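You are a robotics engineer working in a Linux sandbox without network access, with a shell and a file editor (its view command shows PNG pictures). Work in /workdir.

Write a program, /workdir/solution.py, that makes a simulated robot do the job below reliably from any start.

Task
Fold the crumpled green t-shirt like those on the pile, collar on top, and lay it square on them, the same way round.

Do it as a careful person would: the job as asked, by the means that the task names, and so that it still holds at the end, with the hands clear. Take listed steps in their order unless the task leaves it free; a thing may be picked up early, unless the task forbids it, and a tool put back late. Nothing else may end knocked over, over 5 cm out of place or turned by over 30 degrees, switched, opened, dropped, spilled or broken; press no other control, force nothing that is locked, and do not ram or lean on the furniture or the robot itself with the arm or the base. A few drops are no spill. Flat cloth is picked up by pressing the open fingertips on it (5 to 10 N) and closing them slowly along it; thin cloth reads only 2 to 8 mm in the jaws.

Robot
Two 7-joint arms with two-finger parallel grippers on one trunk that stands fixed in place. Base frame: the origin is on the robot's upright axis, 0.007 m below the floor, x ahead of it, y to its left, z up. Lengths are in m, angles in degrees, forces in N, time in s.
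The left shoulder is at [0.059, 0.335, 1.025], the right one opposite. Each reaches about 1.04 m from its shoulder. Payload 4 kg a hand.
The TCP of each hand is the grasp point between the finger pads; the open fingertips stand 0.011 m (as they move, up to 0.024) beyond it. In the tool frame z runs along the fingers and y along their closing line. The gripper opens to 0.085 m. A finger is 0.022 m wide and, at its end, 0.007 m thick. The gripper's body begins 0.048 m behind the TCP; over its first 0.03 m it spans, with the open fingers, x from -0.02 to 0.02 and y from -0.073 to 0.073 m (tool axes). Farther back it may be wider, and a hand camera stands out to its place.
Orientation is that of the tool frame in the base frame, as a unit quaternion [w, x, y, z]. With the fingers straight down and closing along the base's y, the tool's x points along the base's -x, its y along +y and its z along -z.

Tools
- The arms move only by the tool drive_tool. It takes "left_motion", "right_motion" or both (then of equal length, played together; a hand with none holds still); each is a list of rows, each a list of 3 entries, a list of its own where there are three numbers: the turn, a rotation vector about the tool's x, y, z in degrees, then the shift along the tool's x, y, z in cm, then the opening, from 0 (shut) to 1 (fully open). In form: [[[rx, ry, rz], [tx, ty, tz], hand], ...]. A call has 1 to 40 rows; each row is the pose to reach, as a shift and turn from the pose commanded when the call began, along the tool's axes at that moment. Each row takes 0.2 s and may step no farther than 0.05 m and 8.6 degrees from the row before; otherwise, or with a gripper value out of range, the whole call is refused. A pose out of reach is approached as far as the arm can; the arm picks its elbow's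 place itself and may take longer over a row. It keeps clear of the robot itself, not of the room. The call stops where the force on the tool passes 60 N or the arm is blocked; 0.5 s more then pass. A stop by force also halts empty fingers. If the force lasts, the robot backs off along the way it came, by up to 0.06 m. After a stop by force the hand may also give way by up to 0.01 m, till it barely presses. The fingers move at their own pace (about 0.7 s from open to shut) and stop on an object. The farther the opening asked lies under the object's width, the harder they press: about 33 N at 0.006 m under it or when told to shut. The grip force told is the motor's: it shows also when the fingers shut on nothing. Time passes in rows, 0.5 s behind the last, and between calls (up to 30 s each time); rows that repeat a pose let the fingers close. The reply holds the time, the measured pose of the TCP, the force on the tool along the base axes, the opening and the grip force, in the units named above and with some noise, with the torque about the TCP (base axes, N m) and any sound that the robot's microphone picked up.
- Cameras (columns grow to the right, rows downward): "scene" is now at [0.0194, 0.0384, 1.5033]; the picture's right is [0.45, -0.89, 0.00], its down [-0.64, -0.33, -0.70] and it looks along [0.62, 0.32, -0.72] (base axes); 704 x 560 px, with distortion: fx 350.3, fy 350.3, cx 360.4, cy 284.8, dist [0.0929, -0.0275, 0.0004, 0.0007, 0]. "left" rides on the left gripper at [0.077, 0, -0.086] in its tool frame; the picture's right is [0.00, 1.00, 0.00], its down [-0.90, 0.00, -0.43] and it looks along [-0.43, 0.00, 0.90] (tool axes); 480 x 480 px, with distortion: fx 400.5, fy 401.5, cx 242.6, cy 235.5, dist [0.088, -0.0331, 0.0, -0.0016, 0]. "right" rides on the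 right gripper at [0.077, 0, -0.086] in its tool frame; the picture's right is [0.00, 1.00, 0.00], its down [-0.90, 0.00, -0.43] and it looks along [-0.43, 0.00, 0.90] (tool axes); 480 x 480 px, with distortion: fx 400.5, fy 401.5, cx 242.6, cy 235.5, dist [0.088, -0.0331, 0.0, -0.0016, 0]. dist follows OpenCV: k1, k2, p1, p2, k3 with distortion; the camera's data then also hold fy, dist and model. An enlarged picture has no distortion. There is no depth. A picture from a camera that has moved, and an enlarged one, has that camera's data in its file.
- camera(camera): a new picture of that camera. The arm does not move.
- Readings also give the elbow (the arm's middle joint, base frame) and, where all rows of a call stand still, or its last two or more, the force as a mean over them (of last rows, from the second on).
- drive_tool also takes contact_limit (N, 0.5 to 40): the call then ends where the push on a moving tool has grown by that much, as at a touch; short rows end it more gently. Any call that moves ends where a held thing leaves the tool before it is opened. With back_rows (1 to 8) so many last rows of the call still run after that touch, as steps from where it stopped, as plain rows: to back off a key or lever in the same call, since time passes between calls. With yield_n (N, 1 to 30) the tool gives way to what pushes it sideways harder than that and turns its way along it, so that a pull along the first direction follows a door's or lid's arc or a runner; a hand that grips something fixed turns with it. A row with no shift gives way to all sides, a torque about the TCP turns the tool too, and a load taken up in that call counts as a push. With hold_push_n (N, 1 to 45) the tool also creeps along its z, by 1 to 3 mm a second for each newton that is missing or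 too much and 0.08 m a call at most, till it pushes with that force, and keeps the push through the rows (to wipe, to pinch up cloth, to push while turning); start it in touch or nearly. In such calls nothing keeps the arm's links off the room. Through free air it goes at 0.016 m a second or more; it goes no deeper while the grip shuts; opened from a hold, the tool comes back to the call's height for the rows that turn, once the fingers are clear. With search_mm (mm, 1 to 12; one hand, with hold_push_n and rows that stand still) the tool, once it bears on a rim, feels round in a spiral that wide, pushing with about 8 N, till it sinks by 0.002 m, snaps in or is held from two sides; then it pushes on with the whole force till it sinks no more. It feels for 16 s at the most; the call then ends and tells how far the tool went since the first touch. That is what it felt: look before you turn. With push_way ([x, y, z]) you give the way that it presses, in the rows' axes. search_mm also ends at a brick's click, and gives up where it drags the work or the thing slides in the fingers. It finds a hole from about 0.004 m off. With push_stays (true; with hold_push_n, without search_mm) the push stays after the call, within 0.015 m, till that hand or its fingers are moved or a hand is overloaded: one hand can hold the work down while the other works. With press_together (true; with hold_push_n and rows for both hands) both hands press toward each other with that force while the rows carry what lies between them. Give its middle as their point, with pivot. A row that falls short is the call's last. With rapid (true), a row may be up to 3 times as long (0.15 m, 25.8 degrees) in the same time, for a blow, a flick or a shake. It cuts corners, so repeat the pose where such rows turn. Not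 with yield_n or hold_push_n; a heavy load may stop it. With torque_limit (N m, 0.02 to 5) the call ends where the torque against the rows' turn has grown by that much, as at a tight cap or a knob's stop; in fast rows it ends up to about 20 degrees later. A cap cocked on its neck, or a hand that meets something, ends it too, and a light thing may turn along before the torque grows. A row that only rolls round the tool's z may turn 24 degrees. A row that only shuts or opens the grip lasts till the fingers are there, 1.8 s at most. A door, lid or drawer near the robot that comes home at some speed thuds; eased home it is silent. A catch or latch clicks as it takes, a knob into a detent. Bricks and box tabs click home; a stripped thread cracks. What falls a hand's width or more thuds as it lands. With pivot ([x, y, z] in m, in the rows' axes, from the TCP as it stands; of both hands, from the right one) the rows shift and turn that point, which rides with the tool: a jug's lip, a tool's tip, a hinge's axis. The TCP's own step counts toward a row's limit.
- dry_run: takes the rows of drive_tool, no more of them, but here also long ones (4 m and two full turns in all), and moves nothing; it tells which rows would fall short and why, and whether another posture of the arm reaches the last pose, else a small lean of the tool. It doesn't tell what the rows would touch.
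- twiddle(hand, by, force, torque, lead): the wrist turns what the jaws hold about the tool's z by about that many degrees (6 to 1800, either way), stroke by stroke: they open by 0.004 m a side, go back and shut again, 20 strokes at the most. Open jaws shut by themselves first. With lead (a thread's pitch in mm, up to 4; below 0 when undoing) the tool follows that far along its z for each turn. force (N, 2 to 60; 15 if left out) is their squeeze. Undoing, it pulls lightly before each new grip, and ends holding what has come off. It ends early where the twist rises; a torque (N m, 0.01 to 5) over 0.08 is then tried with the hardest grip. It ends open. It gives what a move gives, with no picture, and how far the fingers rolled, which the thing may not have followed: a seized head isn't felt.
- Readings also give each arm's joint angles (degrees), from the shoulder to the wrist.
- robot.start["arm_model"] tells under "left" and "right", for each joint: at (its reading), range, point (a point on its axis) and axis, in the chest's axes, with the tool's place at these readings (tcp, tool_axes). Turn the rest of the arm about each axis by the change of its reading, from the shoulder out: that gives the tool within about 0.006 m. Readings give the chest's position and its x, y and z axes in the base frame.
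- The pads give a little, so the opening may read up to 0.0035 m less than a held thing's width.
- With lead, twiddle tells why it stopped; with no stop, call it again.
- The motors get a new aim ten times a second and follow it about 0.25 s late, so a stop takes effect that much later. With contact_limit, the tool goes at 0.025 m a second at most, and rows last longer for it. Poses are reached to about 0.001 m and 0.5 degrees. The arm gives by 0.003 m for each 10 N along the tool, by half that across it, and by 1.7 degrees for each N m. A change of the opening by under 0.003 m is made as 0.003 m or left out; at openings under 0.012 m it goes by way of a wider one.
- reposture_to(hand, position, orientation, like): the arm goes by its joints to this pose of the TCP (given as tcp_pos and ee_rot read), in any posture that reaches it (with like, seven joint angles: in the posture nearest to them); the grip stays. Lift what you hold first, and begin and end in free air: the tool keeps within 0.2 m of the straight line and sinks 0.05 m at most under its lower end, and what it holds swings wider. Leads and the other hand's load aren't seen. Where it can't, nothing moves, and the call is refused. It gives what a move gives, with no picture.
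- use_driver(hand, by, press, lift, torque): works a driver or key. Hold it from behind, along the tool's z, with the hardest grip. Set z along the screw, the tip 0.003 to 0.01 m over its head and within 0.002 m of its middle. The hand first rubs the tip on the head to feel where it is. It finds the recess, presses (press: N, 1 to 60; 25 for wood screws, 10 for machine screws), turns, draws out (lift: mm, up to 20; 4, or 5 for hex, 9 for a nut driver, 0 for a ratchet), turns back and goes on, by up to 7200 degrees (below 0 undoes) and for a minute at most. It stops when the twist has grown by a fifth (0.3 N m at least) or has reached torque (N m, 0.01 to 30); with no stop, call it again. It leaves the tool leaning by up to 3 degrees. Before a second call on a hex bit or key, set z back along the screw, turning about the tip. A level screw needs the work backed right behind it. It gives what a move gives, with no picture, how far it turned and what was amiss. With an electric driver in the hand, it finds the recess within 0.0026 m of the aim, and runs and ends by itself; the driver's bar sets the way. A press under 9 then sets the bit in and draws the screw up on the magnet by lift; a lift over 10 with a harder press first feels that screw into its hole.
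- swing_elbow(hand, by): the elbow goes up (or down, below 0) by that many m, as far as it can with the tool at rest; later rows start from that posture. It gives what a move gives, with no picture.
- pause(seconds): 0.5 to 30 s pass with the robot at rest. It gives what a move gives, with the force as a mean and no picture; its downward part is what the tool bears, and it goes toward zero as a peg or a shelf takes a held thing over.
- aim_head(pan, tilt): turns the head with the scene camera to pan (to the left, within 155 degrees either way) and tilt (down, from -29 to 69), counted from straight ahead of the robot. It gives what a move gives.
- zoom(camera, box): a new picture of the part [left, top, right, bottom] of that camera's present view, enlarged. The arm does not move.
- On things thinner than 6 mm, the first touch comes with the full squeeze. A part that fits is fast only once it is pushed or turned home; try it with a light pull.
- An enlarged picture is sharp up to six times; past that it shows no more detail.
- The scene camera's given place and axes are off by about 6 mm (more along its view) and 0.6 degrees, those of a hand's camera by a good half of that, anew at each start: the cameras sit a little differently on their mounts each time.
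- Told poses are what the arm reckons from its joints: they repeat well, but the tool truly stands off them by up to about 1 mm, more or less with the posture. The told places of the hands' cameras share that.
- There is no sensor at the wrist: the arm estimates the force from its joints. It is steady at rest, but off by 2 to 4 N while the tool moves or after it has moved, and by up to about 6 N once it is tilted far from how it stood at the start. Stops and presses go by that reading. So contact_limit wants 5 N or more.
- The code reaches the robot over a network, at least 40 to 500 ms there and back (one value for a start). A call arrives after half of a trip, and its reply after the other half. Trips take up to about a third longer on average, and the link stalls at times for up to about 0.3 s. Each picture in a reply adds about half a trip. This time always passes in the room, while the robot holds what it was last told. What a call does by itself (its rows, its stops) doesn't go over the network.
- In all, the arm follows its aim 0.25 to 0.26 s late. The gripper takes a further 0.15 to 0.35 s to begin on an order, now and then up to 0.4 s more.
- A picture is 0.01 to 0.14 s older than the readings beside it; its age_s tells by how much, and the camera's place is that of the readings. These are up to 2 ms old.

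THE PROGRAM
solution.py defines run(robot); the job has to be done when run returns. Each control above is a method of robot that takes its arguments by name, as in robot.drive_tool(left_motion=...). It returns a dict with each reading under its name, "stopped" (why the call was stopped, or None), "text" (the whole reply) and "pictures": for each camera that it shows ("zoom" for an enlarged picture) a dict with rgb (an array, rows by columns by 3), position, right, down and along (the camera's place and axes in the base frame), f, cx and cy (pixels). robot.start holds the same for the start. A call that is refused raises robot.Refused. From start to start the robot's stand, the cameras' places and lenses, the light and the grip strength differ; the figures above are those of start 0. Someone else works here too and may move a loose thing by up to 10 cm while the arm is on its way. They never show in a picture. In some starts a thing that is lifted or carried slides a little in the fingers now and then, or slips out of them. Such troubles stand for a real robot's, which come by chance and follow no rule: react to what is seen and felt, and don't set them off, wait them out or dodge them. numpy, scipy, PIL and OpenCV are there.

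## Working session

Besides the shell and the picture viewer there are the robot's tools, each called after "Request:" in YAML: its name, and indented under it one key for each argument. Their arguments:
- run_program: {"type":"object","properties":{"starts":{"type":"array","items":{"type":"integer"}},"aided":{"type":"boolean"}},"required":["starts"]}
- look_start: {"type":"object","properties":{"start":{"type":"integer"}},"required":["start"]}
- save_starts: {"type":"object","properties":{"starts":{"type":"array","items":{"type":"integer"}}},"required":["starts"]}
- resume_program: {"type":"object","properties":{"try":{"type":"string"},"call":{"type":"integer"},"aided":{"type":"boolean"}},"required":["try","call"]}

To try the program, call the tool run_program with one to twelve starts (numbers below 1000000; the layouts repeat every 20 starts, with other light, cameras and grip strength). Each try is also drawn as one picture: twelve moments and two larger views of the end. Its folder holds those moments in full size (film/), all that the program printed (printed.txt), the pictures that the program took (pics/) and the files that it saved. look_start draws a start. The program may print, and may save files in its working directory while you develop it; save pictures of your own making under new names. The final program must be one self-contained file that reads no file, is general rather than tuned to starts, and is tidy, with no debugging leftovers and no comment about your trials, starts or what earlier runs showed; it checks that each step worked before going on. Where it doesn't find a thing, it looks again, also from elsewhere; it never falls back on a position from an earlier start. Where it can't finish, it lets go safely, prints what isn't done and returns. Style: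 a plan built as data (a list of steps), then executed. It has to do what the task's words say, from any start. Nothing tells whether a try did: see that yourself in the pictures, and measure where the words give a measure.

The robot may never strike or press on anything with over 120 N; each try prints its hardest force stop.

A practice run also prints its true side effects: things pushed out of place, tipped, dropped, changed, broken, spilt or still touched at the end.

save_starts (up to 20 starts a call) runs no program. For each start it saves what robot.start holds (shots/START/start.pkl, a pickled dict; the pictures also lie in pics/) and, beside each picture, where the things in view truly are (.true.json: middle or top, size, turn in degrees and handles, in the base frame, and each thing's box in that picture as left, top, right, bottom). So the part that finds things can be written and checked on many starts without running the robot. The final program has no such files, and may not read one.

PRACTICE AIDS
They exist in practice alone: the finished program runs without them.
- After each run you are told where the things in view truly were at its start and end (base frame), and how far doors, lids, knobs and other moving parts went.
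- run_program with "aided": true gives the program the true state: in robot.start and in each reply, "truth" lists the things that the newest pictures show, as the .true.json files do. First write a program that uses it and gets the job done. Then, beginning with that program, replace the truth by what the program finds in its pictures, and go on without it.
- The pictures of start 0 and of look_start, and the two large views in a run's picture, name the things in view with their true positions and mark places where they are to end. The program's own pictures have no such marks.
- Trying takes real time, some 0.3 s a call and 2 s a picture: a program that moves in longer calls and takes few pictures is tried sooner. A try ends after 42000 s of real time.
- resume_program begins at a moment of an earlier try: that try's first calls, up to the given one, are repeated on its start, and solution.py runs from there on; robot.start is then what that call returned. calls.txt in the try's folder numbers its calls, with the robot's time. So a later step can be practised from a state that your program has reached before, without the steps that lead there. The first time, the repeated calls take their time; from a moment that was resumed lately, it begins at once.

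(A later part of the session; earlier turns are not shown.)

```bash
cd /workdir/dev; cat p2_vision.py p2b_shirt.py
```

```text
# ---------------------------------------------------------------- pictures

class View:
    """A picture with its camera; `fix` is a small turn and shift that corrects the told mount."""

    def __init__(self, picture, fix=np.zeros(6)):
        self.picture = picture
        self.rgb = np.asarray(picture["rgb"])
        axes = np.array([picture["right"], picture["down"], picture["along"]], float)
        self.axes = Rotation.from_rotvec(fix[:3]).apply(axes)
        self.eye = np.asarray(picture["position"], float) + fix[3:]
        self.focal = np.array([picture["f"], picture.get("fy", picture["f"])], float)
        self.middle = np.array([picture["cx"], picture["cy"]], float)
        self.dist = picture.get("dist")

    def pixels(self, points):
        seen = (np.asarray(points, float) - self.eye) @ self.axes.T
        depth = np.maximum(seen[..., 2], 1e-3)
        x, y = seen[..., 0] / depth, seen[..., 1] / depth
        if self.dist is not None:
            k1, k2, p1, p2, k3 = self.dist
            r = np.minimum(x * x + y * y, 3.0)
            gain = 1 + r * (k1 + r * (k2 + r * k3))
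            a, b = np.clip(x, -2, 2), np.clip(y, -2, 2)
            x = x * gain + 2 * p1 * a * b + p2 * (r + 2 * a * a)
            y = y * gain + 2 * p2 * a * b + p1 * (r + 2 * b * b)
        return np.stack([x, y], -1) * self.focal + self.middle

    def from_above(self, grid, z):
        """The picture as a map of the level plane at height z."""
        uv = np.clip(self.pixels(at(grid.points(), z)), -9, 9999).astype(np.float32)
        return cv2.remap(self.rgb, uv[..., 0], uv[..., 1], cv2.INTER_LINEAR)

    def relevel(self, xy, z_from, z_to):
        """Where points mapped at one height lie if they really are at another."""
        share = (self.eye[2] - np.asarray(z_to)) / (self.eye[2] - np.asarray(z_from))
        return self.eye[:2] + (xy - self.eye[:2]) * np.asarray(share)[..., None]


class Grid:
    """Square cells over a rectangle, with its x upward and its y to the left."""

    def __init__(self, rect, cell):
        self.rect, self.cell = rect, cell
        self.shape = tuple(int(n) for n in 2 * rect.half / cell)

    def world(self, pixels):
        return self.rect.world(self.rect.half - np.asarray(pixels, float)[..., ::-1] * self.cell)

    def pixels(self, xy):
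        return ((self.rect.half - self.rect.local(xy)) / self.cell)[..., ::-1]

    def points(self):
        return self.world(np.stack(np.indices(self.shape)[::-1], -1))

    def filled(self, *loops):
        mask = np.zeros(self.shape, np.uint8)
        for loop in loops:
            cv2.fillPoly(mask, [np.int32(np.round(self.pixels(loop) * 8))], 1, shift=3)
        return mask > 0

    def read(self, image, xy):
        uv = self.pixels(xy)
        return ndimage.map_coordinates(image, [uv[..., 1], uv[..., 0]], order=1, mode="nearest")

    def outline(self, mask, step=0.004):
        """The anticlockwise outline of the largest patch."""
        loops, _ = cv2.findContours(np.uint8(mask), cv2.RETR_EXTERNAL, cv2.CHAIN_APPROX_NONE)
        loop = self.world(max(loops, key=cv2.contourArea)[:, 0])
        loop = ndimage.gaussian_filter1d(loop, 1.2, axis=0, mode="wrap")
        loop = resample(loop if signed_area(loop) > 0 else loop[::-1], step)
        return loop + normals(loop) * self.cell / 2


def disc(radius):
    return cv2.getStructuringElement(cv2.MORPH_ELLIPSE, (2 * int(radius) + 1,) * 2)


def morph(mask, operation, radius):
    return cv2.morphologyEx(np.uint8(mask), operation, disc(radius)) > 0


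def patches(mask, least):
    """The connected parts of a mask with at least that many cells, largest first."""
    count, labels, stats, _ = cv2.connectedComponentsWithStats(np.uint8(mask), connectivity=4)
    order = sorted(range(1, count), key=lambda k: -stats[k, cv2.CC_STAT_AREA])
    return [labels == k for k in order if stats[k, cv2.CC_STAT_AREA] >= least]


def green_mask(rgb):
    r, g, b = np.moveaxis(cv2.GaussianBlur(np.float32(rgb), (0, 0), 0.8), -1, 0)
    mask = (g > 1.1 * r + 1) & (g > 1.03 * b)
    return morph(morph(mask, cv2.MORPH_OPEN, 1), cv2.MORPH_CLOSE, 2)


def find_table(view, z, inside):
    """The rectangle of wood around a point: the one that gathers most of the wood's yellowness."""
    grid = Grid(Rect(inside, 0.0, np.array([1.0, 1.0])), 0.008)
    image = view.from_above(grid, z)
    _, g, b = np.moveaxis(cv2.GaussianBlur(np.float32(image), (0, 0), 0.8), -1, 0) + 8
    yellow, seen = np.log(g / b), image.any(-1)
    cloth = ndimage.binary_fill_holes(green_mask(image))
    near = (norm(grid.points() - inside) < 0.22) & ~cloth
    wood, room = np.median(yellow[near]), np.percentile(yellow[seen], 35)
    score = np.clip((yellow - room) / (wood - room) - 0.5, -0.3, 0.3)
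    score = np.float32(np.where(cloth, 0.2, np.where(seen, score, -0.1)))
    size = score.shape[0]

    def best_box(angle):
        turn = cv2.getRotationMatrix2D((size / 2, size / 2), -angle, 1.0)
        total = cv2.integral(cv2.warpAffine(score, turn, (size, size), borderValue=-0.1))
        mid = size // 2
        top, bottom, left, right = mid - 20, mid + 20, mid - 20, mid + 20
        for _ in range(3):
            across = total[bottom] - total[top]
            left, right = np.argmin(across[:mid]), mid + np.argmax(across[mid:])
            along = total[:, right] - total[:, left]
            top, bottom = np.argmin(along[:mid]), mid + np.argmax(along[mid:])
        high, low = (size / 2 + 0.5 - np.array([[top, left], [bottom, right]])) * grid.cell
        box = Rect(inside + turned((high + low) / 2, angle), angle, (high - low) / 2)
        return along[bottom] - along[top], box

    table = max((best_box(a) for a in np.arange(-25.0, 65.0)), key=lambda found: found[0])[1]
    rim = np.sign(table.local(view.eye)) * (np.abs(table.local(view.eye)) > table.half) * 0.008
    return Rect(table.world(-rim), table.angle, table.half - np.abs(rim))


# The shut fingers as two blocks: half their width and thickness, and how far behind the tip they begin.
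FINGER_BLOCKS = ((0.011, 0.0075, 0.001), (0.0065, 0.0135, 0.007))


def find_fingertip(view, tip, turn):
    """The pixel of the shut fingers' end, which is grey against wood or cloth; None if hidden."""
    colour = cv2.GaussianBlur(np.float32(view.rgb), (0, 0), 1.0)
    chroma, light = np.ptp(colour, axis=-1), colour.mean(-1)
    grey = (chroma < 0.42 * np.percentile(chroma, 70)) & ~green_mask(view.rgb) & (light < 1.3 * np.percentile(light, 70))
    scale = view.focal[0] / ((tip - view.eye) @ view.axes[2])
    half, play = int(0.04 * scale), int(0.04 * scale)
    expected = view.pixels(tip)

    def fingers(length):
        shape = np.zeros((2 * half + 1,) * 2, np.uint8)
        for wide, thick, begin in FINGER_BLOCKS:
            box = [[x, y, -back] for x in (-wide, wide) for y in (-thick, thick) for back in (begin, length)]
            hull = cv2.convexHull(np.int32(8 * (view.pixels(tip + turn.apply(box)) - expected + half)))
            cv2.fillConvexPoly(shape, hull, 1, shift=3)
        return shape > 0

    inside = fingers(0.022)
    around = morph(fingers(0.012), cv2.MORPH_DILATE, 0.005 * scale) & ~fingers(0.06)
    pattern = np.float32(inside / inside.sum() - around / around.sum())
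    window = cv2.getRectSubPix(np.float32(grey), (2 * (half + play) + 1,) * 2, tuple(expected))
    _, match, _, place = cv2.minMaxLoc(cv2.matchTemplate(window, pattern, cv2.TM_CCORR))
    return expected + np.array(place) - play if match > 0.6 else None


def camera_fix(sightings):
    """The mount correction that puts fingertips at the pixels where they were seen."""
    spread = np.array([0.01, 0.01, 0.01, 0.006, 0.006, 0.006])

    def misfit(x):
        errors = [(View(picture, x * spread).pixels(tip) - pixel) / picture["f"] / 0.0012
                  for picture, tip, pixel in sightings]
        return np.concatenate(errors + [x])

    return optimize.least_squares(misfit, np.zeros(6), loss="soft_l1", f_scale=2.0).x * spread


def fit_stack(view, grid, mask, z_foot, z_top):
    """The rectangle of a stack from its silhouette, which is mapped at z_top; x runs to the collar."""
    loop = grid.outline(mask, 0.003)
    facing = np.sum(normals(loop, 4) * unit(view.eye[:2] - loop), -1) > 0
    edge = np.where(facing[:, None], view.relevel(loop, z_top, z_foot + 0.011), view.relevel(loop, z_top, z_top - 0.016))
    first = bounding_rect(edge)
    x = optimize.least_squares(lambda x: Rect(x[:2], 100 * x[2], x[3:]).depth(edge),
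                               np.r_[first.centre, first.angle / 100, first.half], loss="cauchy", f_scale=0.002).x
    core = Rect(x[:2], 100 * x[2], x[3:])
    low, high = np.percentile(core.local(edge), [0.5, 99.5], axis=0)
    turns = [Rect(core.world((low + high) / 2), wrap(core.angle + 90 * k), (high - low)[::(-1) ** k] / 2)
             for k in range(4)]

    def notch(rect):
        along, across = rect.local(edge).T
        return rect.half[0] - np.mean(along[(along > 0) & (np.abs(across) < 0.025)])

    return max((rect for rect in turns if rect.half[0] >= rect.half[1]), key=notch)



# ---------------------------------------------------------------- the shirt's shape

# The flat shirt in its own frame: x toward the collar, 0 at the two points of the neck.
NECK, SLEEVE, CUFF, ARMPIT, HEM = np.array([[0.0, 0.054], [-0.123, 0.248], [-0.204, 0.189],
                                            [-0.197, 0.153], [-0.43, 0.157]])
MIRROR = np.array([1.0, -1.0])
HALF_PATTERN = np.array([[-0.021, 0.01], [-0.014, 0.034], NECK, [-0.022, 0.086], SLEEVE, CUFF, ARMPIT, HEM])
PATTERN = np.vstack([HALF_PATTERN, HALF_PATTERN[::-1] * MIRROR])
CHEST = Rect(np.array([-0.11, 0.0]), 0.0, np.array([0.06, 0.08]))

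Match = namedtuple("Match", "frame score")


class Pattern:
    """An outline that can be looked for in what is seen, also where only a part of it lies open."""

    def __init__(self, polygon, corners):
        self.polygon = polygon
        self.loop = resample(polygon, 0.004)
        self.normals = normals(self.loop, 3)
        self.grid = Grid(Rect(np.array([-0.2, 0.0]), 0.0, np.array([0.4, 0.4])), 0.004)
        self.nearest = cKDTree(self.loop).query(self.grid.points())[1]
        self.flanks = (cKDTree(self.loop).query(corners)[1][:, None, None]
                       + np.array([[-1], [1]]) * np.array([3, 5, 7])) % len(self.loop)

    def compare(self, points, facing, slack):
        """For points in the pattern's frame: how far outside they lie, its normal, and their agreement."""
        cell = np.clip(np.int32(self.grid.pixels(points) + 0.5), 0, self.grid.shape[0] - 1)
        index = self.nearest[cell[..., 1], cell[..., 0]]
        away, normal = points - self.loop[index], self.normals[index]
        agree = np.exp(-0.5 * (norm(away) / slack) ** 2 + 8 * (np.sum(facing * normal, -1) - 1))
        return np.sum(away * normal, -1), normal, agree

    def settle(self, points, facing, centres, angles, weights=1.0):
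        """Moves trial frames till the edges that agree with the pattern lie on it."""
        for slack in (0.016, 0.012, 0.009, 0.007):
            own = turned(points - centres[:, None], -angles[:, None])
            outside, normal, agree = self.compare(own, turned(facing, -angles[:, None]), slack)
            agree = agree * weights + 1e-9
            pivot = np.sum(own * agree[..., None], 1) / agree.sum(1)[:, None]
            lever = np.sum(turned(own - pivot[:, None], 90.0) * normal, -1) / 0.1
            slopes = np.concatenate([normal, lever[..., None]], -1)
            weighted = np.swapaxes(slopes * agree[..., None], 1, 2)
            step = np.linalg.solve(weighted @ slopes + 0.3 * np.eye(3), weighted @ outside[..., None])[..., 0]
            turn = np.degrees(step[:, 2] / 0.1)
            centres = centres + turned(pivot + step[:, :2] - turned(pivot, turn), angles)
            angles = angles + turn
        return centres, angles

    def find(self, outline):
        """The frame in which most of the outline, and of its corners, is the pattern's; the score is in m."""
        points, facing = outline[::2], normals(outline, 3)[::2]
        own, own_facing = self.loop[::2], self.normals[::2]
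        differences = bearing(facing)[:, None] - bearing(own_facing)
        low, cell, size = points.mean(0) - 0.48, 0.012, 80
        centres, angles = [], np.arange(0.0, 360.0, 4.0)
        for angle in angles:
            i, j = np.nonzero(np.abs(wrap(differences - angle)) < 14)
            cells = np.clip(np.int32((points[i] - turned(own[j], angle) - low) / cell + 0.5), 0, size - 1)
            votes = np.bincount(cells @ [size, 1], minlength=size * size).reshape(size, size)
            votes = cv2.GaussianBlur(np.float32(votes), (3, 3), 0.7)
            peaks = votes * (votes >= cv2.dilate(votes, np.ones((5, 5))))
            centres += [low + cell * np.array(divmod(k, size)) for k in np.argpartition(-peaks.ravel(), 3)[:3]]
        centres, angles = self.settle(points, facing, np.array(centres), np.repeat(angles, 3))
        outside, _, agree = self.compare(turned(points - centres[:, None], -angles[:, None]),
                                         turned(facing, -angles[:, None]), 0.007)
        flanks = centres[:, None, None, None] + turned(self.loop[self.flanks], angles[:, None, None, None])
        gaps, index = cKDTree(outline).query(flanks)
        alike = np.sum(normals(outline, 3)[index] * turned(self.normals[self.flanks], angles[:, None, None, None]), -1)
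        corners = np.exp(-0.5 * (gaps / 0.009) ** 2 + 6 * (alike - 1)).mean(-1).min(-1).sum(-1)
        scores = 0.008 * (agree.sum(1) - np.clip((outside - 0.012) / 0.05, 0, 1).sum(1)) + 0.1 * corners
        best = np.argmax(scores)
        return Match(Rect(centres[best], wrap(angles[best]), None), scores[best])

    def near(self, outline, frame, spot, reach=0.08):
        """The frame that fits the outline best around one spot of the pattern."""
        weights = np.exp(-0.5 * (norm(frame.local(outline) - spot) / reach) ** 2)
        centres, angles = self.settle(outline, normals(outline, 3), frame.centre[None], np.array([frame.angle]), weights)
        return Rect(centres[0], angles[0], None)


def both_sides(*points):
    return np.array([point * flip for point in points for flip in (1.0, MIRROR)])


SHIRT = Pattern(PATTERN, both_sides(NECK, SLEEVE, CUFF, ARMPIT, HEM))
```

```bash
cd /workdir/dev; cat p3_arms.py
```

```text
# ---------------------------------------------------------------- arms

ARM_AXIS = {"left": np.array([0.06, 0.33]), "right": np.array([0.06, -0.33])}
SHOULDER_Z = 1.025
UPPER_ARM, FOREARM, WRIST_TO_TIP = 0.4208, 0.3143, 0.3335
TIP_BEYOND_TCP = 0.024
FULL_GAP = 0.085
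WRIST_NEAR, WRIST_FAR, WRIST_BEND, WRIST_ROLL = 0.29, 0.718, 108.0, 140.0
OUT_OF_REACH = 500.0

# tip: the end of the shut fingers. heading: where the camera's side points. lean: the way and
# the angle by which the fingers point off the vertical. gap: the opening in m.
Pose = namedtuple("Pose", "tip heading lean gap")


def finger_axis(lean):
    angle = np.radians(norm(lean))
    return at(unit(lean) * np.sin(angle)[..., None], -np.cos(angle))


def tool_turn(pose):
    return (Rotation.from_rotvec([pose.lean[1], -pose.lean[0], 0.0], degrees=True)
            * Rotation.from_euler("xz", [180.0, pose.heading], degrees=True))


def azimuth(hand, xy):
    """The direction of the arm's plane when its hand is over xy."""
    return bearing(np.asarray(xy)[..., :2] - ARM_AXIS[hand])


def arm_shape(hand, tip, lean):
    """Elbow and wrist with the elbow up, the wrist's distance from the shoulder and its bend."""
    axis = finger_axis(lean)
    wrist = tip - WRIST_TO_TIP * axis
    shoulder = at(ARM_AXIS[hand], SHOULDER_Z)
    out = wrist - shoulder
    span = norm(out)
    rise = np.arccos(np.clip((UPPER_ARM ** 2 + span ** 2 - FOREARM ** 2) / (2 * UPPER_ARM * span), -1, 1))
    slope = np.arctan2(out[..., 2], norm(out[..., :2])) + rise
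    elbow = shoulder + UPPER_ARM * at(unit(out[..., :2]) * np.cos(slope)[..., None], np.sin(slope))
    bend = np.degrees(np.arccos(np.clip(np.sum(unit(wrist - elbow) * axis, -1), -1, 1)))
    return elbow, wrist, span, bend


def strain(hand, tip, lean, far=WRIST_FAR):
    """By how many m a pose lies outside what the arm does with ease."""
    _, _, span, bend = arm_shape(hand, tip, lean)
    return (np.maximum(span - far, 0) + np.maximum(WRIST_NEAR - span, 0)
            + 0.004 * np.maximum(bend - WRIST_BEND, 0))


def within_reach(hand, pose, far=WRIST_FAR):
    """The pose with the least added lean that lets the arm reach it."""
    if strain(hand, pose.tip, pose.lean, far) == 0:
        return pose
    extra = np.arange(-60.0, 105.0, 0.5)
    leans = pose.lean + extra[:, None] * toward(azimuth(hand, pose.tip))
    return pose._replace(lean=leans[np.argmin(strain(hand, pose.tip, leans, far) + 3e-4 * np.abs(extra))])


@lru_cache(maxsize=None)
def least_leans(z, most):
    """By distance in cm and by the lean's angle to the arm's plane in 5 degree steps: the least lean that reaches."""
    radii, leans = np.arange(0.0, 1.2, 0.01)[:, None], np.arange(0.0, most + 1, 3.0)
    tips = at(ARM_AXIS["left"] + radii[..., None, None] * toward(0.0), z)
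    fine = strain("left", tips, leans[:, None] * toward(np.arange(0.0, 91, 5))[:, None]) == 0
    return np.where(fine.any(-1) & (radii > 0.3), leans[fine.argmax(-1)], OUT_OF_REACH)


def lean_needed(hand, xy, z, off=0.0, most=96):
    """The lean that reaching over xy at height z takes, if it is `off` degrees out of the arm's plane."""
    radius = np.minimum(np.int32(norm(np.asarray(xy)[..., :2] - ARM_AXIS[hand]) * 100 + 1), 119)
    return least_leans(round(float(z), 2), most)[radius, np.int32(off / 5 + 0.5)]


# Balls (x, y, z from the tip in the tool's axes, and radius) that cover gripper, cameras and wrist.
HAND_BALLS = np.array([[0, 0, -0.015, 0.02], [0, 0, -0.05, 0.03], [0, 0.025, -0.09, 0.035],
                       [0, -0.025, -0.09, 0.035], [0, 0, -0.14, 0.045], [0.077, 0, -0.115, 0.025],
                       [-0.05, 0, -0.13, 0.03], [0.055, 0.02, -0.185, 0.035], [0.055, -0.02, -0.185, 0.035],
                       [0, 0, -0.2, 0.042], [0, 0, -0.26, 0.045], [0, 0, -0.33, 0.06]])


def body_balls(hand, pose):
    elbow, wrist, _, _ = arm_shape(hand, pose.tip, pose.lean)
    links = np.vstack([np.linspace(at(ARM_AXIS[hand], SHOULDER_Z), elbow, 6), np.linspace(elbow, wrist, 6)])
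    return (np.vstack([pose.tip + tool_turn(pose).apply(HAND_BALLS[:, :3]), links]),
            np.r_[HAND_BALLS[:, 3], np.full(len(links), 0.065)])


def clearance(poses):
    """The free space between the two arms."""
    (a, ra), (b, rb) = (body_balls(hand, poses[hand]) for hand in HANDS)
    return float(np.min(norm(a[:, None] - b) - ra[:, None] - rb))


def outward(xy):
    """The direction halfway between those of the two arms."""
    return (azimuth("left", xy) + azimuth("right", xy)) / 2


def kept_apart(poses):
    """Both poses in reach, with the wrists leaned away from each other as far as the arms need."""
    poses = {hand: within_reach(hand, pose) for hand, pose in poses.items()}
    for _ in range(7):
        if not -0.08 < clearance(poses) < 0.028:
            break
        poses = max(({**poses, hand: within_reach(hand, pose._replace(lean=pose.lean + step))}
                     for hand, pose in poses.items()
                     for step in 8 * toward(bearing(poses[OTHER[hand]].tip - pose.tip) + np.array([-60, 0, 60]))),
                    key=clearance)
    return poses


def between(hand, start, end, share, swing):
    """A pose on the way from one to another: straight, or swung round the arm's upright axis."""
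    tip = start.tip + share * (end.tip - start.tip)
    if swing:
        a, b = start.tip[:2] - ARM_AXIS[hand], end.tip[:2] - ARM_AXIS[hand]
        angle, radius = bearing(a) + share * (bearing(b) - bearing(a)), norm(a) + share * (norm(b) - norm(a))
        tip = at(ARM_AXIS[hand] + radius * toward(angle), tip[2])
    first, last = (azimuth(hand, p.tip) + wrap(p.heading - azimuth(hand, p.tip)) for p in (start, end))
    lean = sum(weight * turned(p.lean, azimuth(hand, tip) - azimuth(hand, p.tip))
               for weight, p in ((1 - share, start), (share, end)))
    return Pose(tip, first + share * (last - first), lean, end.gap)


def shifted(pose, by, **changes):
    return pose._replace(tip=pose.tip + by, **changes)


class Arms:
    """Moves the hands through poses given in the base frame."""

    def __init__(self, robot):
        self.robot = robot
        self.state = robot.start
        self.pose = {hand: self.measured(hand, FULL_GAP) for hand in HANDS}

    def call(self, control, **arguments):
        reply = getattr(self.robot, control)(**arguments)
        if "left_tcp_pos" in reply:
            self.state = reply
        return reply

    def tool(self, hand):
        w, x, y, z = self.state[hand + "_ee_rot"]
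        return np.array(self.state[hand + "_tcp_pos"], float), Rotation.from_quat([x, y, z, w])

    def measured(self, hand, gap):
        tcp, turn = self.tool(hand)
        axis = turn.apply(UP)
        lean = unit(axis[:2]) * np.degrees(np.arccos(np.clip(-axis[2], -1, 1)))
        upright = Rotation.from_rotvec([lean[1], -lean[0], 0.0], degrees=True).inv() * turn
        return Pose(tcp + TIP_BEYOND_TCP * axis, float(bearing(upright.apply([1.0, 0, 0]))), lean, gap)

    def locate(self, *hands):
        """Takes the measured place of the fingertips as the one that later moves start from."""
        for hand in hands:
            self.pose[hand] = self.pose[hand]._replace(tip=self.measured(hand, 0.0).tip)

    def width(self, hand):
        return self.state[hand + "_width"]

    def force(self, hand):
        return np.array(self.state[hand + "_wrist_force"], float)

    def rows(self, legs, speed, swing, far):
        """Poses 0.2 s apart along legs, each leg a dict of the poses that it ends in."""
        hands = [hand for hand in HANDS if any(hand in leg for leg in legs)]
        now, rows = {hand: self.pose[hand] for hand in hands}, []
        for leg in legs:
            goal = {hand: leg.get(hand, now[hand]) for hand in hands}
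            pace = leg.get("speed", speed)

            def on_way(share):
                return {hand: within_reach(hand, between(hand, now[hand], goal[hand], share, swing), far)
                        for hand in hands}

            shares = np.linspace(0, 1, 13)
            marks = [on_way(share) for share in shares]
            effort = np.zeros(len(shares) - 1) + 1e-6
            for hand in hands:
                turns = Rotation.concatenate([tool_turn(mark[hand]) for mark in marks])
                angles = np.degrees((turns[:-1].inv() * turns[1:]).magnitude())
                steps = norm(np.diff([mark[hand].tip for mark in marks], axis=0))
                effort = np.maximum.reduce([effort, steps / (0.2 * pace), angles / max(6.5, 28 * pace)])
            run = np.r_[0, np.cumsum(effort)]
            count = max(int(np.ceil(run[-1])), leg.get("rows", 1))
            rows += [on_way(share) for share in np.interp(np.linspace(0, run[-1], count + 1)[1:], run, shares)]
            now = goal
        return rows

    def least_clearance(self, rows):
        return min(clearance({**self.pose, **row}) for row in rows[::-2])

    def move(self, *legs, speed=0.22, swing=False, far=WRIST_FAR, **options):
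        """Runs the legs; tells whether a touch that was asked for ended them."""
        rows = self.rows(legs, speed, swing, far)
        if self.least_clearance(rows) < min(0.005, clearance(self.pose) - 0.005):
            raise Setback("the arms would be in each other's way")
        for first in range(0, len(rows), 40):
            part, motions, rapid = rows[first:first + 40], {}, False
            for hand in part[0]:
                poses = [self.pose[hand]] + [row[hand] for row in part]
                turns = Rotation.concatenate([tool_turn(pose) for pose in poses])
                places = [pose.tip for pose in poses] - TIP_BEYOND_TCP * turns.apply(UP)
                tcp, turn = places[0], turns[0]
                rapid |= bool(norm(np.diff(places, axis=0)).max() > 0.0495
                              or np.degrees((turns[:-1].inv() * turns[1:]).magnitude()).max() > 8.4)
                motions[hand + "_motion"] = [
                    [spin.tolist(), shift.tolist(), float(row[hand].gap / FULL_GAP)] for spin, shift, row in
                    zip((turn.inv() * turns[1:]).as_rotvec(degrees=True), 100 * turn.inv().apply(places[1:] - tcp), part)]
            stopped = self.call("drive_tool", **motions, **options, **({"rapid": True} if rapid else {}))["stopped"]
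            for hand, pose in part[-1].items():
                reached = self.measured(hand, pose.gap)
                astray = np.degrees((tool_turn(pose).inv() * tool_turn(reached)).magnitude())
                short = (norm(reached.tip - pose.tip) > 0.012 or astray > 4) and norm(self.force(hand)) < 8
                self.pose[hand] = reached if stopped or short else pose
            if stopped and "contact_limit" not in options:
                raise Setback("a move was stopped: " + stopped)
            if stopped:
                return True
        return False

    def park_pose(self, hand):
        tip = at(ARM_AXIS[hand] + 0.4 * toward(62.0 * SIDE[hand]), 1.03)
        return Pose(tip, float(azimuth(hand, tip)), np.zeros(2), 0.05)

    def straighten(self, hand):
        """Parks an arm with the elbow up and the wrist in the middle of its range."""
        pose = self.park_pose(hand)
        x, y, z, w = (float(v) for v in tool_turn(pose).as_quat())
        self.call("reposture_to", hand=hand, position=(pose.tip + TIP_BEYOND_TCP * UP).tolist(),
                  orientation=[w, x, y, z], like=[-SIDE[hand] * pose.heading, 13, 0, 90, 0, 77, 0])
        self.pose[hand] = self.measured(hand, self.pose[hand].gap)
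```

```bash
cd /workdir/dev; cat p4_cell.py
```

```text
# ---------------------------------------------------------------- the workplace and basic skills

FREE, CARRY, DRAPE, GENTLE = 0.5, 0.24, 0.17, 0.1
USUAL_TABLE_HEIGHT = 0.75
PINCH_GAP, PRESS = 0.04, 6.5
STEEPEST = 51
SQUARELY, ROUGHLY, ANY_WAY = 24, 72, 90

Sight = namedtuple("Sight", "view grid image mask outline")
Grip = namedtuple("Grip", "cost order poses")
# A way of laying cloth down, in a frame of its own. way: the two held points at each stage, with their heights.
# cover: where the cloth ends. grips: pairs of spots to be pinched next. wish: a cost for the frame's place and turn.
# tilt: how far the fingers lean toward the cloth at the end.
Lay = namedtuple("Lay", "way cover grips wish speed tilt", defaults=((), lambda middle, turn: 0.0, DRAPE, 0.0))


def tip_shortening(gap):
    """How much less far open fingers reach than shut ones."""
    return 0.0572 * (1 - np.sqrt(1 - (max(gap / 2 - 0.005, 0) / 0.0572) ** 2))


def corner_drop(pose):
    """How far the lowest corner of leaning fingers lies under the middle of their end."""
    return 0.011 * np.sin(np.radians(norm(pose.lean)))


def skew_cost(pairs):
    """How awkward it is for the arms that one hand stands behind the other."""
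    line = pairs[..., 0, :] - pairs[..., 1, :]
    skew = wrap(bearing(line) - outward(pairs.mean(-2)) - 90, 180.0)
    return (0.002 * skew ** 2 + 0.7 * np.maximum(np.abs(skew) - 55, 0)) * 0.35 / norm(line)


class Bench:
    """The table with the pile on it, and what the hands can do there."""

    def __init__(self, robot):
        self.arms = Arms(robot)
        self.fix = np.zeros(6)
        self.sightings = []
        self.z = USUAL_TABLE_HEIGHT
        self.wide = self.table = self.pile = self.pile_top = None

    # -- looking

    def zoom(self, points, margin=6):
        uv = View(self.wide, self.fix).pixels(points)
        size = self.wide["rgb"].shape[1::-1]
        box = np.r_[np.maximum(uv.min(0) - margin, 0), np.minimum(uv.max(0) + margin, size)]
        return self.arms.call("zoom", camera="scene", box=[int(v) for v in box])["pictures"]["zoom"]

    def pile_shadow(self, view):
        """The part of the table that the pile hides."""
        rim = self.pile._replace(half=self.pile.half + 0.012).corners()
        return cv2.convexHull(np.float32(np.vstack([rim, view.relevel(rim, self.pile_top, self.z)])))[:, 0]

    def look(self, around=None):
        """The shirt on the table, seen closely where it is expected and else on the whole table."""
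        whole = self.table._replace(half=self.table.half + 0.03)
        areas = [whole]
        if around is not None:
            spots = self.table.local(around)
            low, high = spots.min(0) - 0.06, spots.max(0) + 0.06
            areas.insert(0, Rect(self.table.world((low + high) / 2), self.table.angle, (high - low) / 2))
        for area in areas:
            view, grid = View(self.zoom(at(area.corners(), self.z)), self.fix), Grid(area, 0.0015)
            image = view.from_above(grid, self.z + 0.004)
            found = patches(green_mask(image) & ~grid.filled(self.pile_shadow(view)), 0.01 / grid.cell ** 2)
            if found and (area is whole or found[0][2:-2, 2:-2].sum() == found[0].sum()):
                DUMP("look", (view.picture, self.fix, tuple(area), self.z, dict(TRUTH)))
                return Sight(view, grid, image, found[0], grid.outline(found[0]))
        raise Setback("the shirt is not to be seen on the table")

    # -- getting to know the place

    def green_things(self):
        self.wide = self.arms.call("camera", camera="scene")["pictures"]["scene"]
        grid = Grid(Rect(np.array([0.7, 0.0]), 0.0, np.array([0.6, 1.1])), 0.004)
        image = View(self.wide).from_above(grid, self.z + 0.02)
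        masks = patches(ndimage.binary_fill_holes(green_mask(image)), 0.015 / grid.cell ** 2)[:2]
        loops = [grid.outline(mask) for mask in masks]
        return sorted(loops, key=lambda loop: signed_area(loop) / np.prod(bounding_rect(loop).half))

    def survey(self):
        """Finds heap, pile and table, feels their heights and trues the camera on the fingertips."""
        for hand in HANDS:
            self.arms.straighten(hand)
        for pan in (None, 0, 35, -35):
            if pan is not None:
                self.arms.call("aim_head", pan=pan, tilt=45)
            things = self.green_things()
            if len(things) == 2:
                break
        else:
            raise GiveUp("the crumpled shirt and the pile were not both found")
        heap, pile = (loop.mean(0) for loop in things)
        self.table = find_table(View(self.wide), self.z, heap)
        spots = Grid(self.table, 0.02).points().reshape(-1, 2)
        spots = spots[(self.table.depth(spots) > 0.07) & (cKDTree(np.vstack(things)).query(spots)[0] > 0.09)]
        poses = {}
        for hand in HANDS:
            wish = heap + (0.1 + 0.25 * SIDE[hand] * np.sign((heap - pile)[1])) * unit(heap - pile)
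            cost = lean_needed(hand, spots, self.z) + 60 * norm(spots - wish) + 30 * norm(spots)
            poses[hand] = self.easy_pose(hand, spots[np.argmin(cost)], self.z + 0.04, gap=0.0)
        self.arms.move({hand: shifted(pose, 0.12 * UP) for hand, pose in poses.items()}, poses, speed=FREE, swing=True)
        self.z = float(np.mean([self.feel_height(hand) for hand in HANDS]))
        hand = min(HANDS, key=lambda h: norm(pile - ARM_AXIS[h]))
        self.park(OTHER[hand])
        spot = View(self.wide).relevel(pile, USUAL_TABLE_HEIGHT, self.z) + 0.03 * unit(ARM_AXIS[hand] - pile)
        self.go({hand: self.easy_pose(hand, spot, self.z + 0.09, gap=0.0)})
        self.pile_top = self.feel_height(hand)
        self.park()
        if not self.sightings:
            raise GiveUp("the fingertips could not be seen to true the camera")
        self.fix = camera_fix(self.sightings)
        self.table = find_table(View(self.wide, self.fix), self.z, heap)
        self.find_pile(pile)

    def feel_height(self, hand):
        arms = self.arms
        if not arms.move({hand: shifted(arms.pose[hand], -0.16 * UP)}, speed=0.025, contact_limit=6):
            raise GiveUp("no surface was felt under the fingers")
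        touch = arms.pose[hand]
        arms.move({hand: shifted(touch, 0.02 * UP)}, {"rows": 2})
        now = arms.measured(hand, 0.0)
        picture = self.zoom(now.tip[None], 45)
        pixel = find_fingertip(View(picture), now.tip, tool_turn(now))
        if pixel is not None:
            self.sightings.append((picture, now.tip, pixel))
        return touch.tip[2] - corner_drop(touch)

    def find_pile(self, near):
        grid = Grid(Rect(near, self.table.angle, np.array([0.26, 0.26])), 0.0015)
        view = View(self.zoom(at(near + 0.26 * toward(np.arange(0.0, 360, 30)), self.pile_top)), self.fix)
        found = patches(green_mask(view.from_above(grid, self.pile_top)), 0.02 / grid.cell ** 2)
        if not found:
            raise GiveUp("the pile is not to be seen")
        mask = min(found, key=lambda m: norm(grid.points()[m].mean(0) - near))
        self.pile = fit_stack(view, grid, mask, self.z, self.pile_top)

    # -- moving

    def easy_pose(self, hand, xy, z, gap=PINCH_GAP):
        return within_reach(hand, Pose(at(xy, z), float(azimuth(hand, xy)), np.zeros(2), gap))

    def raised(self, pose, height=0.1):
        return shifted(pose, max(self.z + height - pose.tip[2], 0.0) * UP)

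    def go(self, poses):
        """Takes empty hands to poses, over everything on the table; one after the other where they would meet."""
        def above(own):
            own = {hand: self.raised(own[hand]) for hand in poses}
            return kept_apart(own) if len(own) == 2 else own

        up, over, down = above(self.arms.pose), above(poses), {**poses, "speed": CARRY}
        ways = [[over]] + [[{hand: over[hand]} for hand in order if hand in over] for order in (HANDS, HANDS[::-1])]
        for way in ways:
            if self.arms.least_clearance(self.arms.rows([up, *way, down], FREE, True, WRIST_FAR)) > 0.008:
                break
        self.arms.move(up, *way, down, speed=FREE, swing=True)

    def park(self, *hands):
        away = {hand: self.arms.park_pose(hand) for hand in hands or HANDS}
        away = {hand: pose for hand, pose in away.items() if norm(pose.tip - self.arms.pose[hand].tip) > 0.03}
        if away:
            self.go(away)

    def room(self, xy):
        """How far points lie from the table's edge and from the pile."""
        return np.minimum(self.table.depth(xy), -self.pile.depth(xy))

    # -- planning

    def pinch_poses(self, hand, spot, line, play, gap, z=None):
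        """Poses that put both fingertips on a spot, easiest first; they shut across `line`, give or take `play` degrees."""
        arm = float(azimuth(hand, spot))
        if play == ANY_WAY:
            rolls = [(roll, 0.0) for roll in (0.0, -35.0, 35.0, -70.0, 70.0)]
        else:
            rolls = [(wrap(line - arm + back + askew), askew) for back in (0, 180) for askew in range(-play, play + 1, 12)]
        tip, leans, found = at(spot, self.z if z is None else z), np.arange(-27.0, STEEPEST + 1, 3.0), []
        for roll, askew in rolls:
            fine = leans[(strain(hand, tip, leans[:, None] * toward(arm + roll)) == 0) & (abs(roll) < WRIST_ROLL)]
            least = min(fine, key=abs, default=0.0)
            found += [(abs(lean) + 0.1 * abs(roll) + 1.3 * abs(askew), Pose(tip, arm + roll, lean * toward(arm + roll), gap))
                      for lean in fine[(fine - least) % 9 == 0]]
        return sorted(found, key=lambda option: option[0])[:14]

    def pair_grips(self, spots, play, gap=PINCH_GAP):
        """For each way of sharing two spots between the hands, the easiest grip with the arms apart."""
        line = float(bearing(spots[1] - spots[0]))
        grips = []
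        for order in (HANDS, HANDS[::-1]):
            options = [self.pinch_poses(hand, spot, line, play, gap) for hand, spot in zip(order, spots)]
            if not all(options):
                continue
            balls = [[body_balls(hand, pose) for _, pose in own] for hand, own in zip(order, options)]
            (a, b), radii = (np.array([ball[0] for ball in own]) for own in balls), balls[0][0][1]
            space = (norm(a[:, None, :, None] - b[:, None]) - radii[:, None] - radii).min((2, 3))
            costs = np.add.outer(*([cost for cost, _ in own] for own in options)) + 600 * np.maximum(0.04 - space, 0)
            i, j = np.unravel_index(np.argmin(costs + OUT_OF_REACH * (space < 0.015)), costs.shape)
            if space[i, j] >= 0.015:
                grips.append(Grip(costs[i, j], order, dict(zip(order, (options[0][i][1], options[1][j][1])))))
        return sorted(grips, key=lambda grip: grip.cost)

    def lay_costs(self, grip, lay, places, turns):
        """How awkward a lay is at each place and turn."""
        def put(points):
            return places[:, None, None] + turned(points[..., :2] - lay.way[-1, :, :2].mean(0), turns[:, None])

        swing = wrap(turns + bearing(np.subtract(*lay.way[0])) - bearing(np.subtract(*(grip.poses[h].tip for h in grip.order))))
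        cover = put(lay.cover)
        room = self.room(cover).min(-1)
        cost = 0.06 * np.abs(swing) + 400 * np.maximum(0.05 - room, 0) + 8000 * np.maximum(0.015 - room, 0)
        for k, hand in enumerate(grip.order):
            way = put(lay.way[:, k])
            for i, height in enumerate(lay.way[:, k, 2]):
                low = height < 0.05
                cost = cost + (0.7 if low else 0.25) * lean_needed(hand, way[:, :, i], self.z + height, most=STEEPEST if low else 96)
            roll = grip.poses[hand].heading + swing[:, None] - azimuth(hand, way)
            cost = cost + 3 * np.maximum(np.abs(roll).max(-1) - WRIST_ROLL + 20, 0)
            cost = cost + 300 * np.maximum(0.42 - norm(way - ARM_AXIS[hand]).min(-1), 0)
        for choices in lay.grips:
            cost = cost + np.min([self.grip_costs(put(spots), play) for spots, play in choices], 0)
        return cost + skew_cost(put(lay.way[0])) + skew_cost(put(lay.way[-1])) + lay.wish(cover.mean(2), turns)

    def grip_costs(self, pairs, play):
        """Roughly how awkward pairs of spots are to pinch."""
        first, second = pairs[..., 0, :], pairs[..., 1, :]
        line = bearing(first - second)
        left = np.where(wrap(line - outward(pairs.mean(-2)))[..., None] > 0, first, second)
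        cost = skew_cost(pairs)
        for hand, spot in zip(HANDS, (left, first + second - left)):
            off = np.abs(wrap(line - azimuth(hand, spot), 180.0)) * (play != ANY_WAY)
            spot = spot + 0.025 * unit(spot - ARM_AXIS[hand])
            cost = cost + np.min([lean_needed(hand, spot, self.z, np.maximum(off - askew, 0), STEEPEST) + 1.3 * askew
                                  for askew in range(0, play, 18)], 0)
        return cost

    def lay_legs(self, grip, way, lay):
        """The legs along a lay's way, placed in the base frame."""
        swing = wrap(bearing(way[0, 0] - way[0, 1]) - bearing(np.subtract(*(grip.poses[hand].tip for hand in grip.order))))
        tilt = lay.tilt * unit((way[-2] - way[-1]).mean(0)[:2])
        return [{**kept_apart({hand: Pose(tip, grip.poses[hand].heading + swing, tilt * (stage >= len(way) - 2), 0.0)
                               for hand, tip in zip(grip.order, tips)}), "speed": lay.speed}
                for stage, tips in enumerate(way)]

    def lift_legs(self, grip, rise, goal):
        """From a grip up by `rise` and over to a pair of points, with the hands turning as one."""
        start = np.array([grip.poses[hand].tip for hand in grip.order])
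        swing = wrap(bearing(goal[0] - goal[1]) - bearing(start[0] - start[1]))

        def leg(tips, share, **extras):
            poses = {hand: Pose(tip, grip.poses[hand].heading + share * swing,
                                (1 - share) * turned(grip.poses[hand].lean, share * swing), 0.0)
                     for hand, tip in zip(grip.order, tips)}
            return {**kept_apart(poses), **extras}

        while norm(rise[:2]) > 0.01 and max(lean_needed(hand, tip + rise, tip[2] + rise[2]) for hand, tip in zip(grip.order, start)) > 70:
            rise = rise * [0.6, 0.6, 1.0]
        legs = [leg(start + 0.15 * rise, 0.0, speed=GENTLE), leg(start + rise, 0.0)]
        for share, speed in ((0.25, CARRY), (0.5, CARRY), (0.7, CARRY), (0.88, DRAPE), (1.0, 0.06)):
            middle = (1 - share) * (start.mean(0) + rise) + share * goal.mean(0)
            half = ((1 - share) * norm(start[0] - start[1]) + share * norm(goal[0] - goal[1])) / 2
            arm = at(half * toward(bearing(start[0] - start[1]) + share * swing), 0.0)
            legs.append(leg(np.array([middle + arm, middle - arm]), share, speed=speed))
        return legs + [leg(goal, 1.0, rows=2)]

    def can_run(self, legs):
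        for poses in legs[::-1]:
            if clearance(poses) < 0.013:
                return False
            for hand in HANDS:
                centres, radii = body_balls(hand, poses[hand])
                if strain(hand, poses[hand].tip, poses[hand].lean) > 0.002 or (centres[2:, 2] - radii[2:]).min() < self.z + 0.004:
                    return False
        return True

    def plan_carry(self, grips, rise, lays):
        """The grip, the legs and the lay's frame that do one of the lays with most ease."""
        places = Grid(self.table, 0.025).points().reshape(-1, 2)
        places = places[(self.room(places) > 0.02) & (np.maximum(*(norm(places - axis) for axis in ARM_AXIS.values())) < 1.2)]
        skews, trials = np.arange(-80.0, 105.0, 8.0), []
        for grip in grips:
            for lay in lays:
                turns = skews + 90.0 * SIDE[grip.order[0]] - bearing(np.subtract(*lay.way[0]))
                trials.append((grip, lay, turns, grip.cost + self.lay_costs(grip, lay, places, turns)))
        for _ in range(60 if trials else 0):
            grip, lay, turns, costs = min(trials, key=lambda trial: trial[3].min())
            i, j = np.unravel_index(np.argmin(costs), costs.shape)
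            frame = Rect(places[i] - turned(lay.way[-1, :, :2].mean(0), turns[j]), turns[j], None)
            way = at(frame.world(lay.way[..., :2]), self.z + lay.way[..., 2])
            legs = self.lift_legs(grip, rise, way[0]) + self.lay_legs(grip, way, lay)[1:]
            if (self.room(frame.world(lay.cover)).min() > 0 and self.can_run(legs)
                    and all(any(self.pair_grips(frame.world(spots), play) for spots, play in choices) for choices in lay.grips)):
                LOG("plan", _, "cost %.0f" % costs[i, j], "skew", skews[j], grip.order, "grip %.0f" % grip.cost)
                return grip, legs, frame, lay
            if _ < 2: LOG("rejected cost %.0f" % costs[i, j], skews[j], "room %.3f" % self.room(frame.world(lay.cover)).min(), np.array([clearance(p) for p in legs]), max(strain(hand, poses[hand].tip, poses[hand].lean) for poses in legs for hand in HANDS))
            costs[norm(places - places[i]) < 0.07, j] += OUT_OF_REACH
            costs[:, max(j - 1, 0):j + 2] += 4
        raise Setback("the hands cannot do that where the shirt lies")

    # -- handling cloth

    def pinch(self, poses, inside, thickness=0.003):
        """Presses the open fingertips on the cloth and shuts them along it; after a miss, nearer to `inside`."""
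        arms = self.arms
        for attempt in range(3):
            level = {hand: shifted(pose, corner_drop(pose) * UP + tip_shortening(pose.gap) * finger_axis(pose.lean))
                     for hand, pose in poses.items()}
            hover = {hand: shifted(pose, (0.015 + 2 * thickness) * UP) for hand, pose in level.items()}
            if attempt:
                arms.move({**{hand: arms.pose[hand]._replace(gap=pose.gap) for hand, pose in poses.items()}}, hover, speed=GENTLE)
            else:
                self.go(hover)
            arms.locate(*poses)
            touch = {hand: shifted(pose, (thickness - 0.001) * UP) for hand, pose in level.items()}
            arms.move(touch, speed=0.04)
            arms.move({**touch, "rows": 2}, {hand: pose._replace(gap=0.0) for hand, pose in touch.items()}, hold_push_n=PRESS)
            arms.locate(*poses)
            if max(arms.width(hand) for hand in poses) > 0.02:
                arms.move({hand: arms.pose[hand]._replace(gap=0.0) for hand in poses})
            poses = {hand: shifted(pose, at(0.01 * unit(inside - pose.tip[:2]), 0.0))
                     for hand, pose in poses.items() if arms.width(hand) < 0.0016}
            if not poses:
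                return
        raise Setback("the fingers shut on nothing")

    def let_go(self, *hands, away=np.zeros(2)):
        arms = self.arms
        opened = {hand: shifted(arms.pose[hand], 0.001 * UP, gap=0.025) for hand in hands}
        arms.move({**opened, "rows": 3}, {**{hand: shifted(pose, at(0.3 * away, 0.002)) for hand, pose in opened.items()}, "rows": 2},
                  {hand: shifted(pose, at(away, 0.03)) for hand, pose in opened.items()}, speed=GENTLE)

    def put_down(self, legs):
        self.arms.move(*legs)
        self.let_go(*HANDS, away=0.035 * unit(sum(legs[-1][hand].tip[:2] - legs[-2][hand].tip[:2] for hand in HANDS)))
        self.park()

    def carry(self, sight, plan, thickness=0.003):
        """Pinches the shirt with both hands, lays it out anew and looks at it; gives the lay's frame too."""
        grip, legs, frame, lay = plan
        self.pinch({hand: pose for hand, pose in grip.poses.items() if pose.gap > 0}, sight.outline.mean(0), thickness)
        self.arms.move(*legs[:8])
        SAVE("air", View(self.zoom(np.array([self.arms.pose[h].tip + d * UP for h in HANDS for d in (0.06, self.z - 0.03 - self.arms.pose[h].tip[2])]), 40)).rgb)
        self.put_down(legs[8:])
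        return self.look(frame.world(lay.cover)), frame
```

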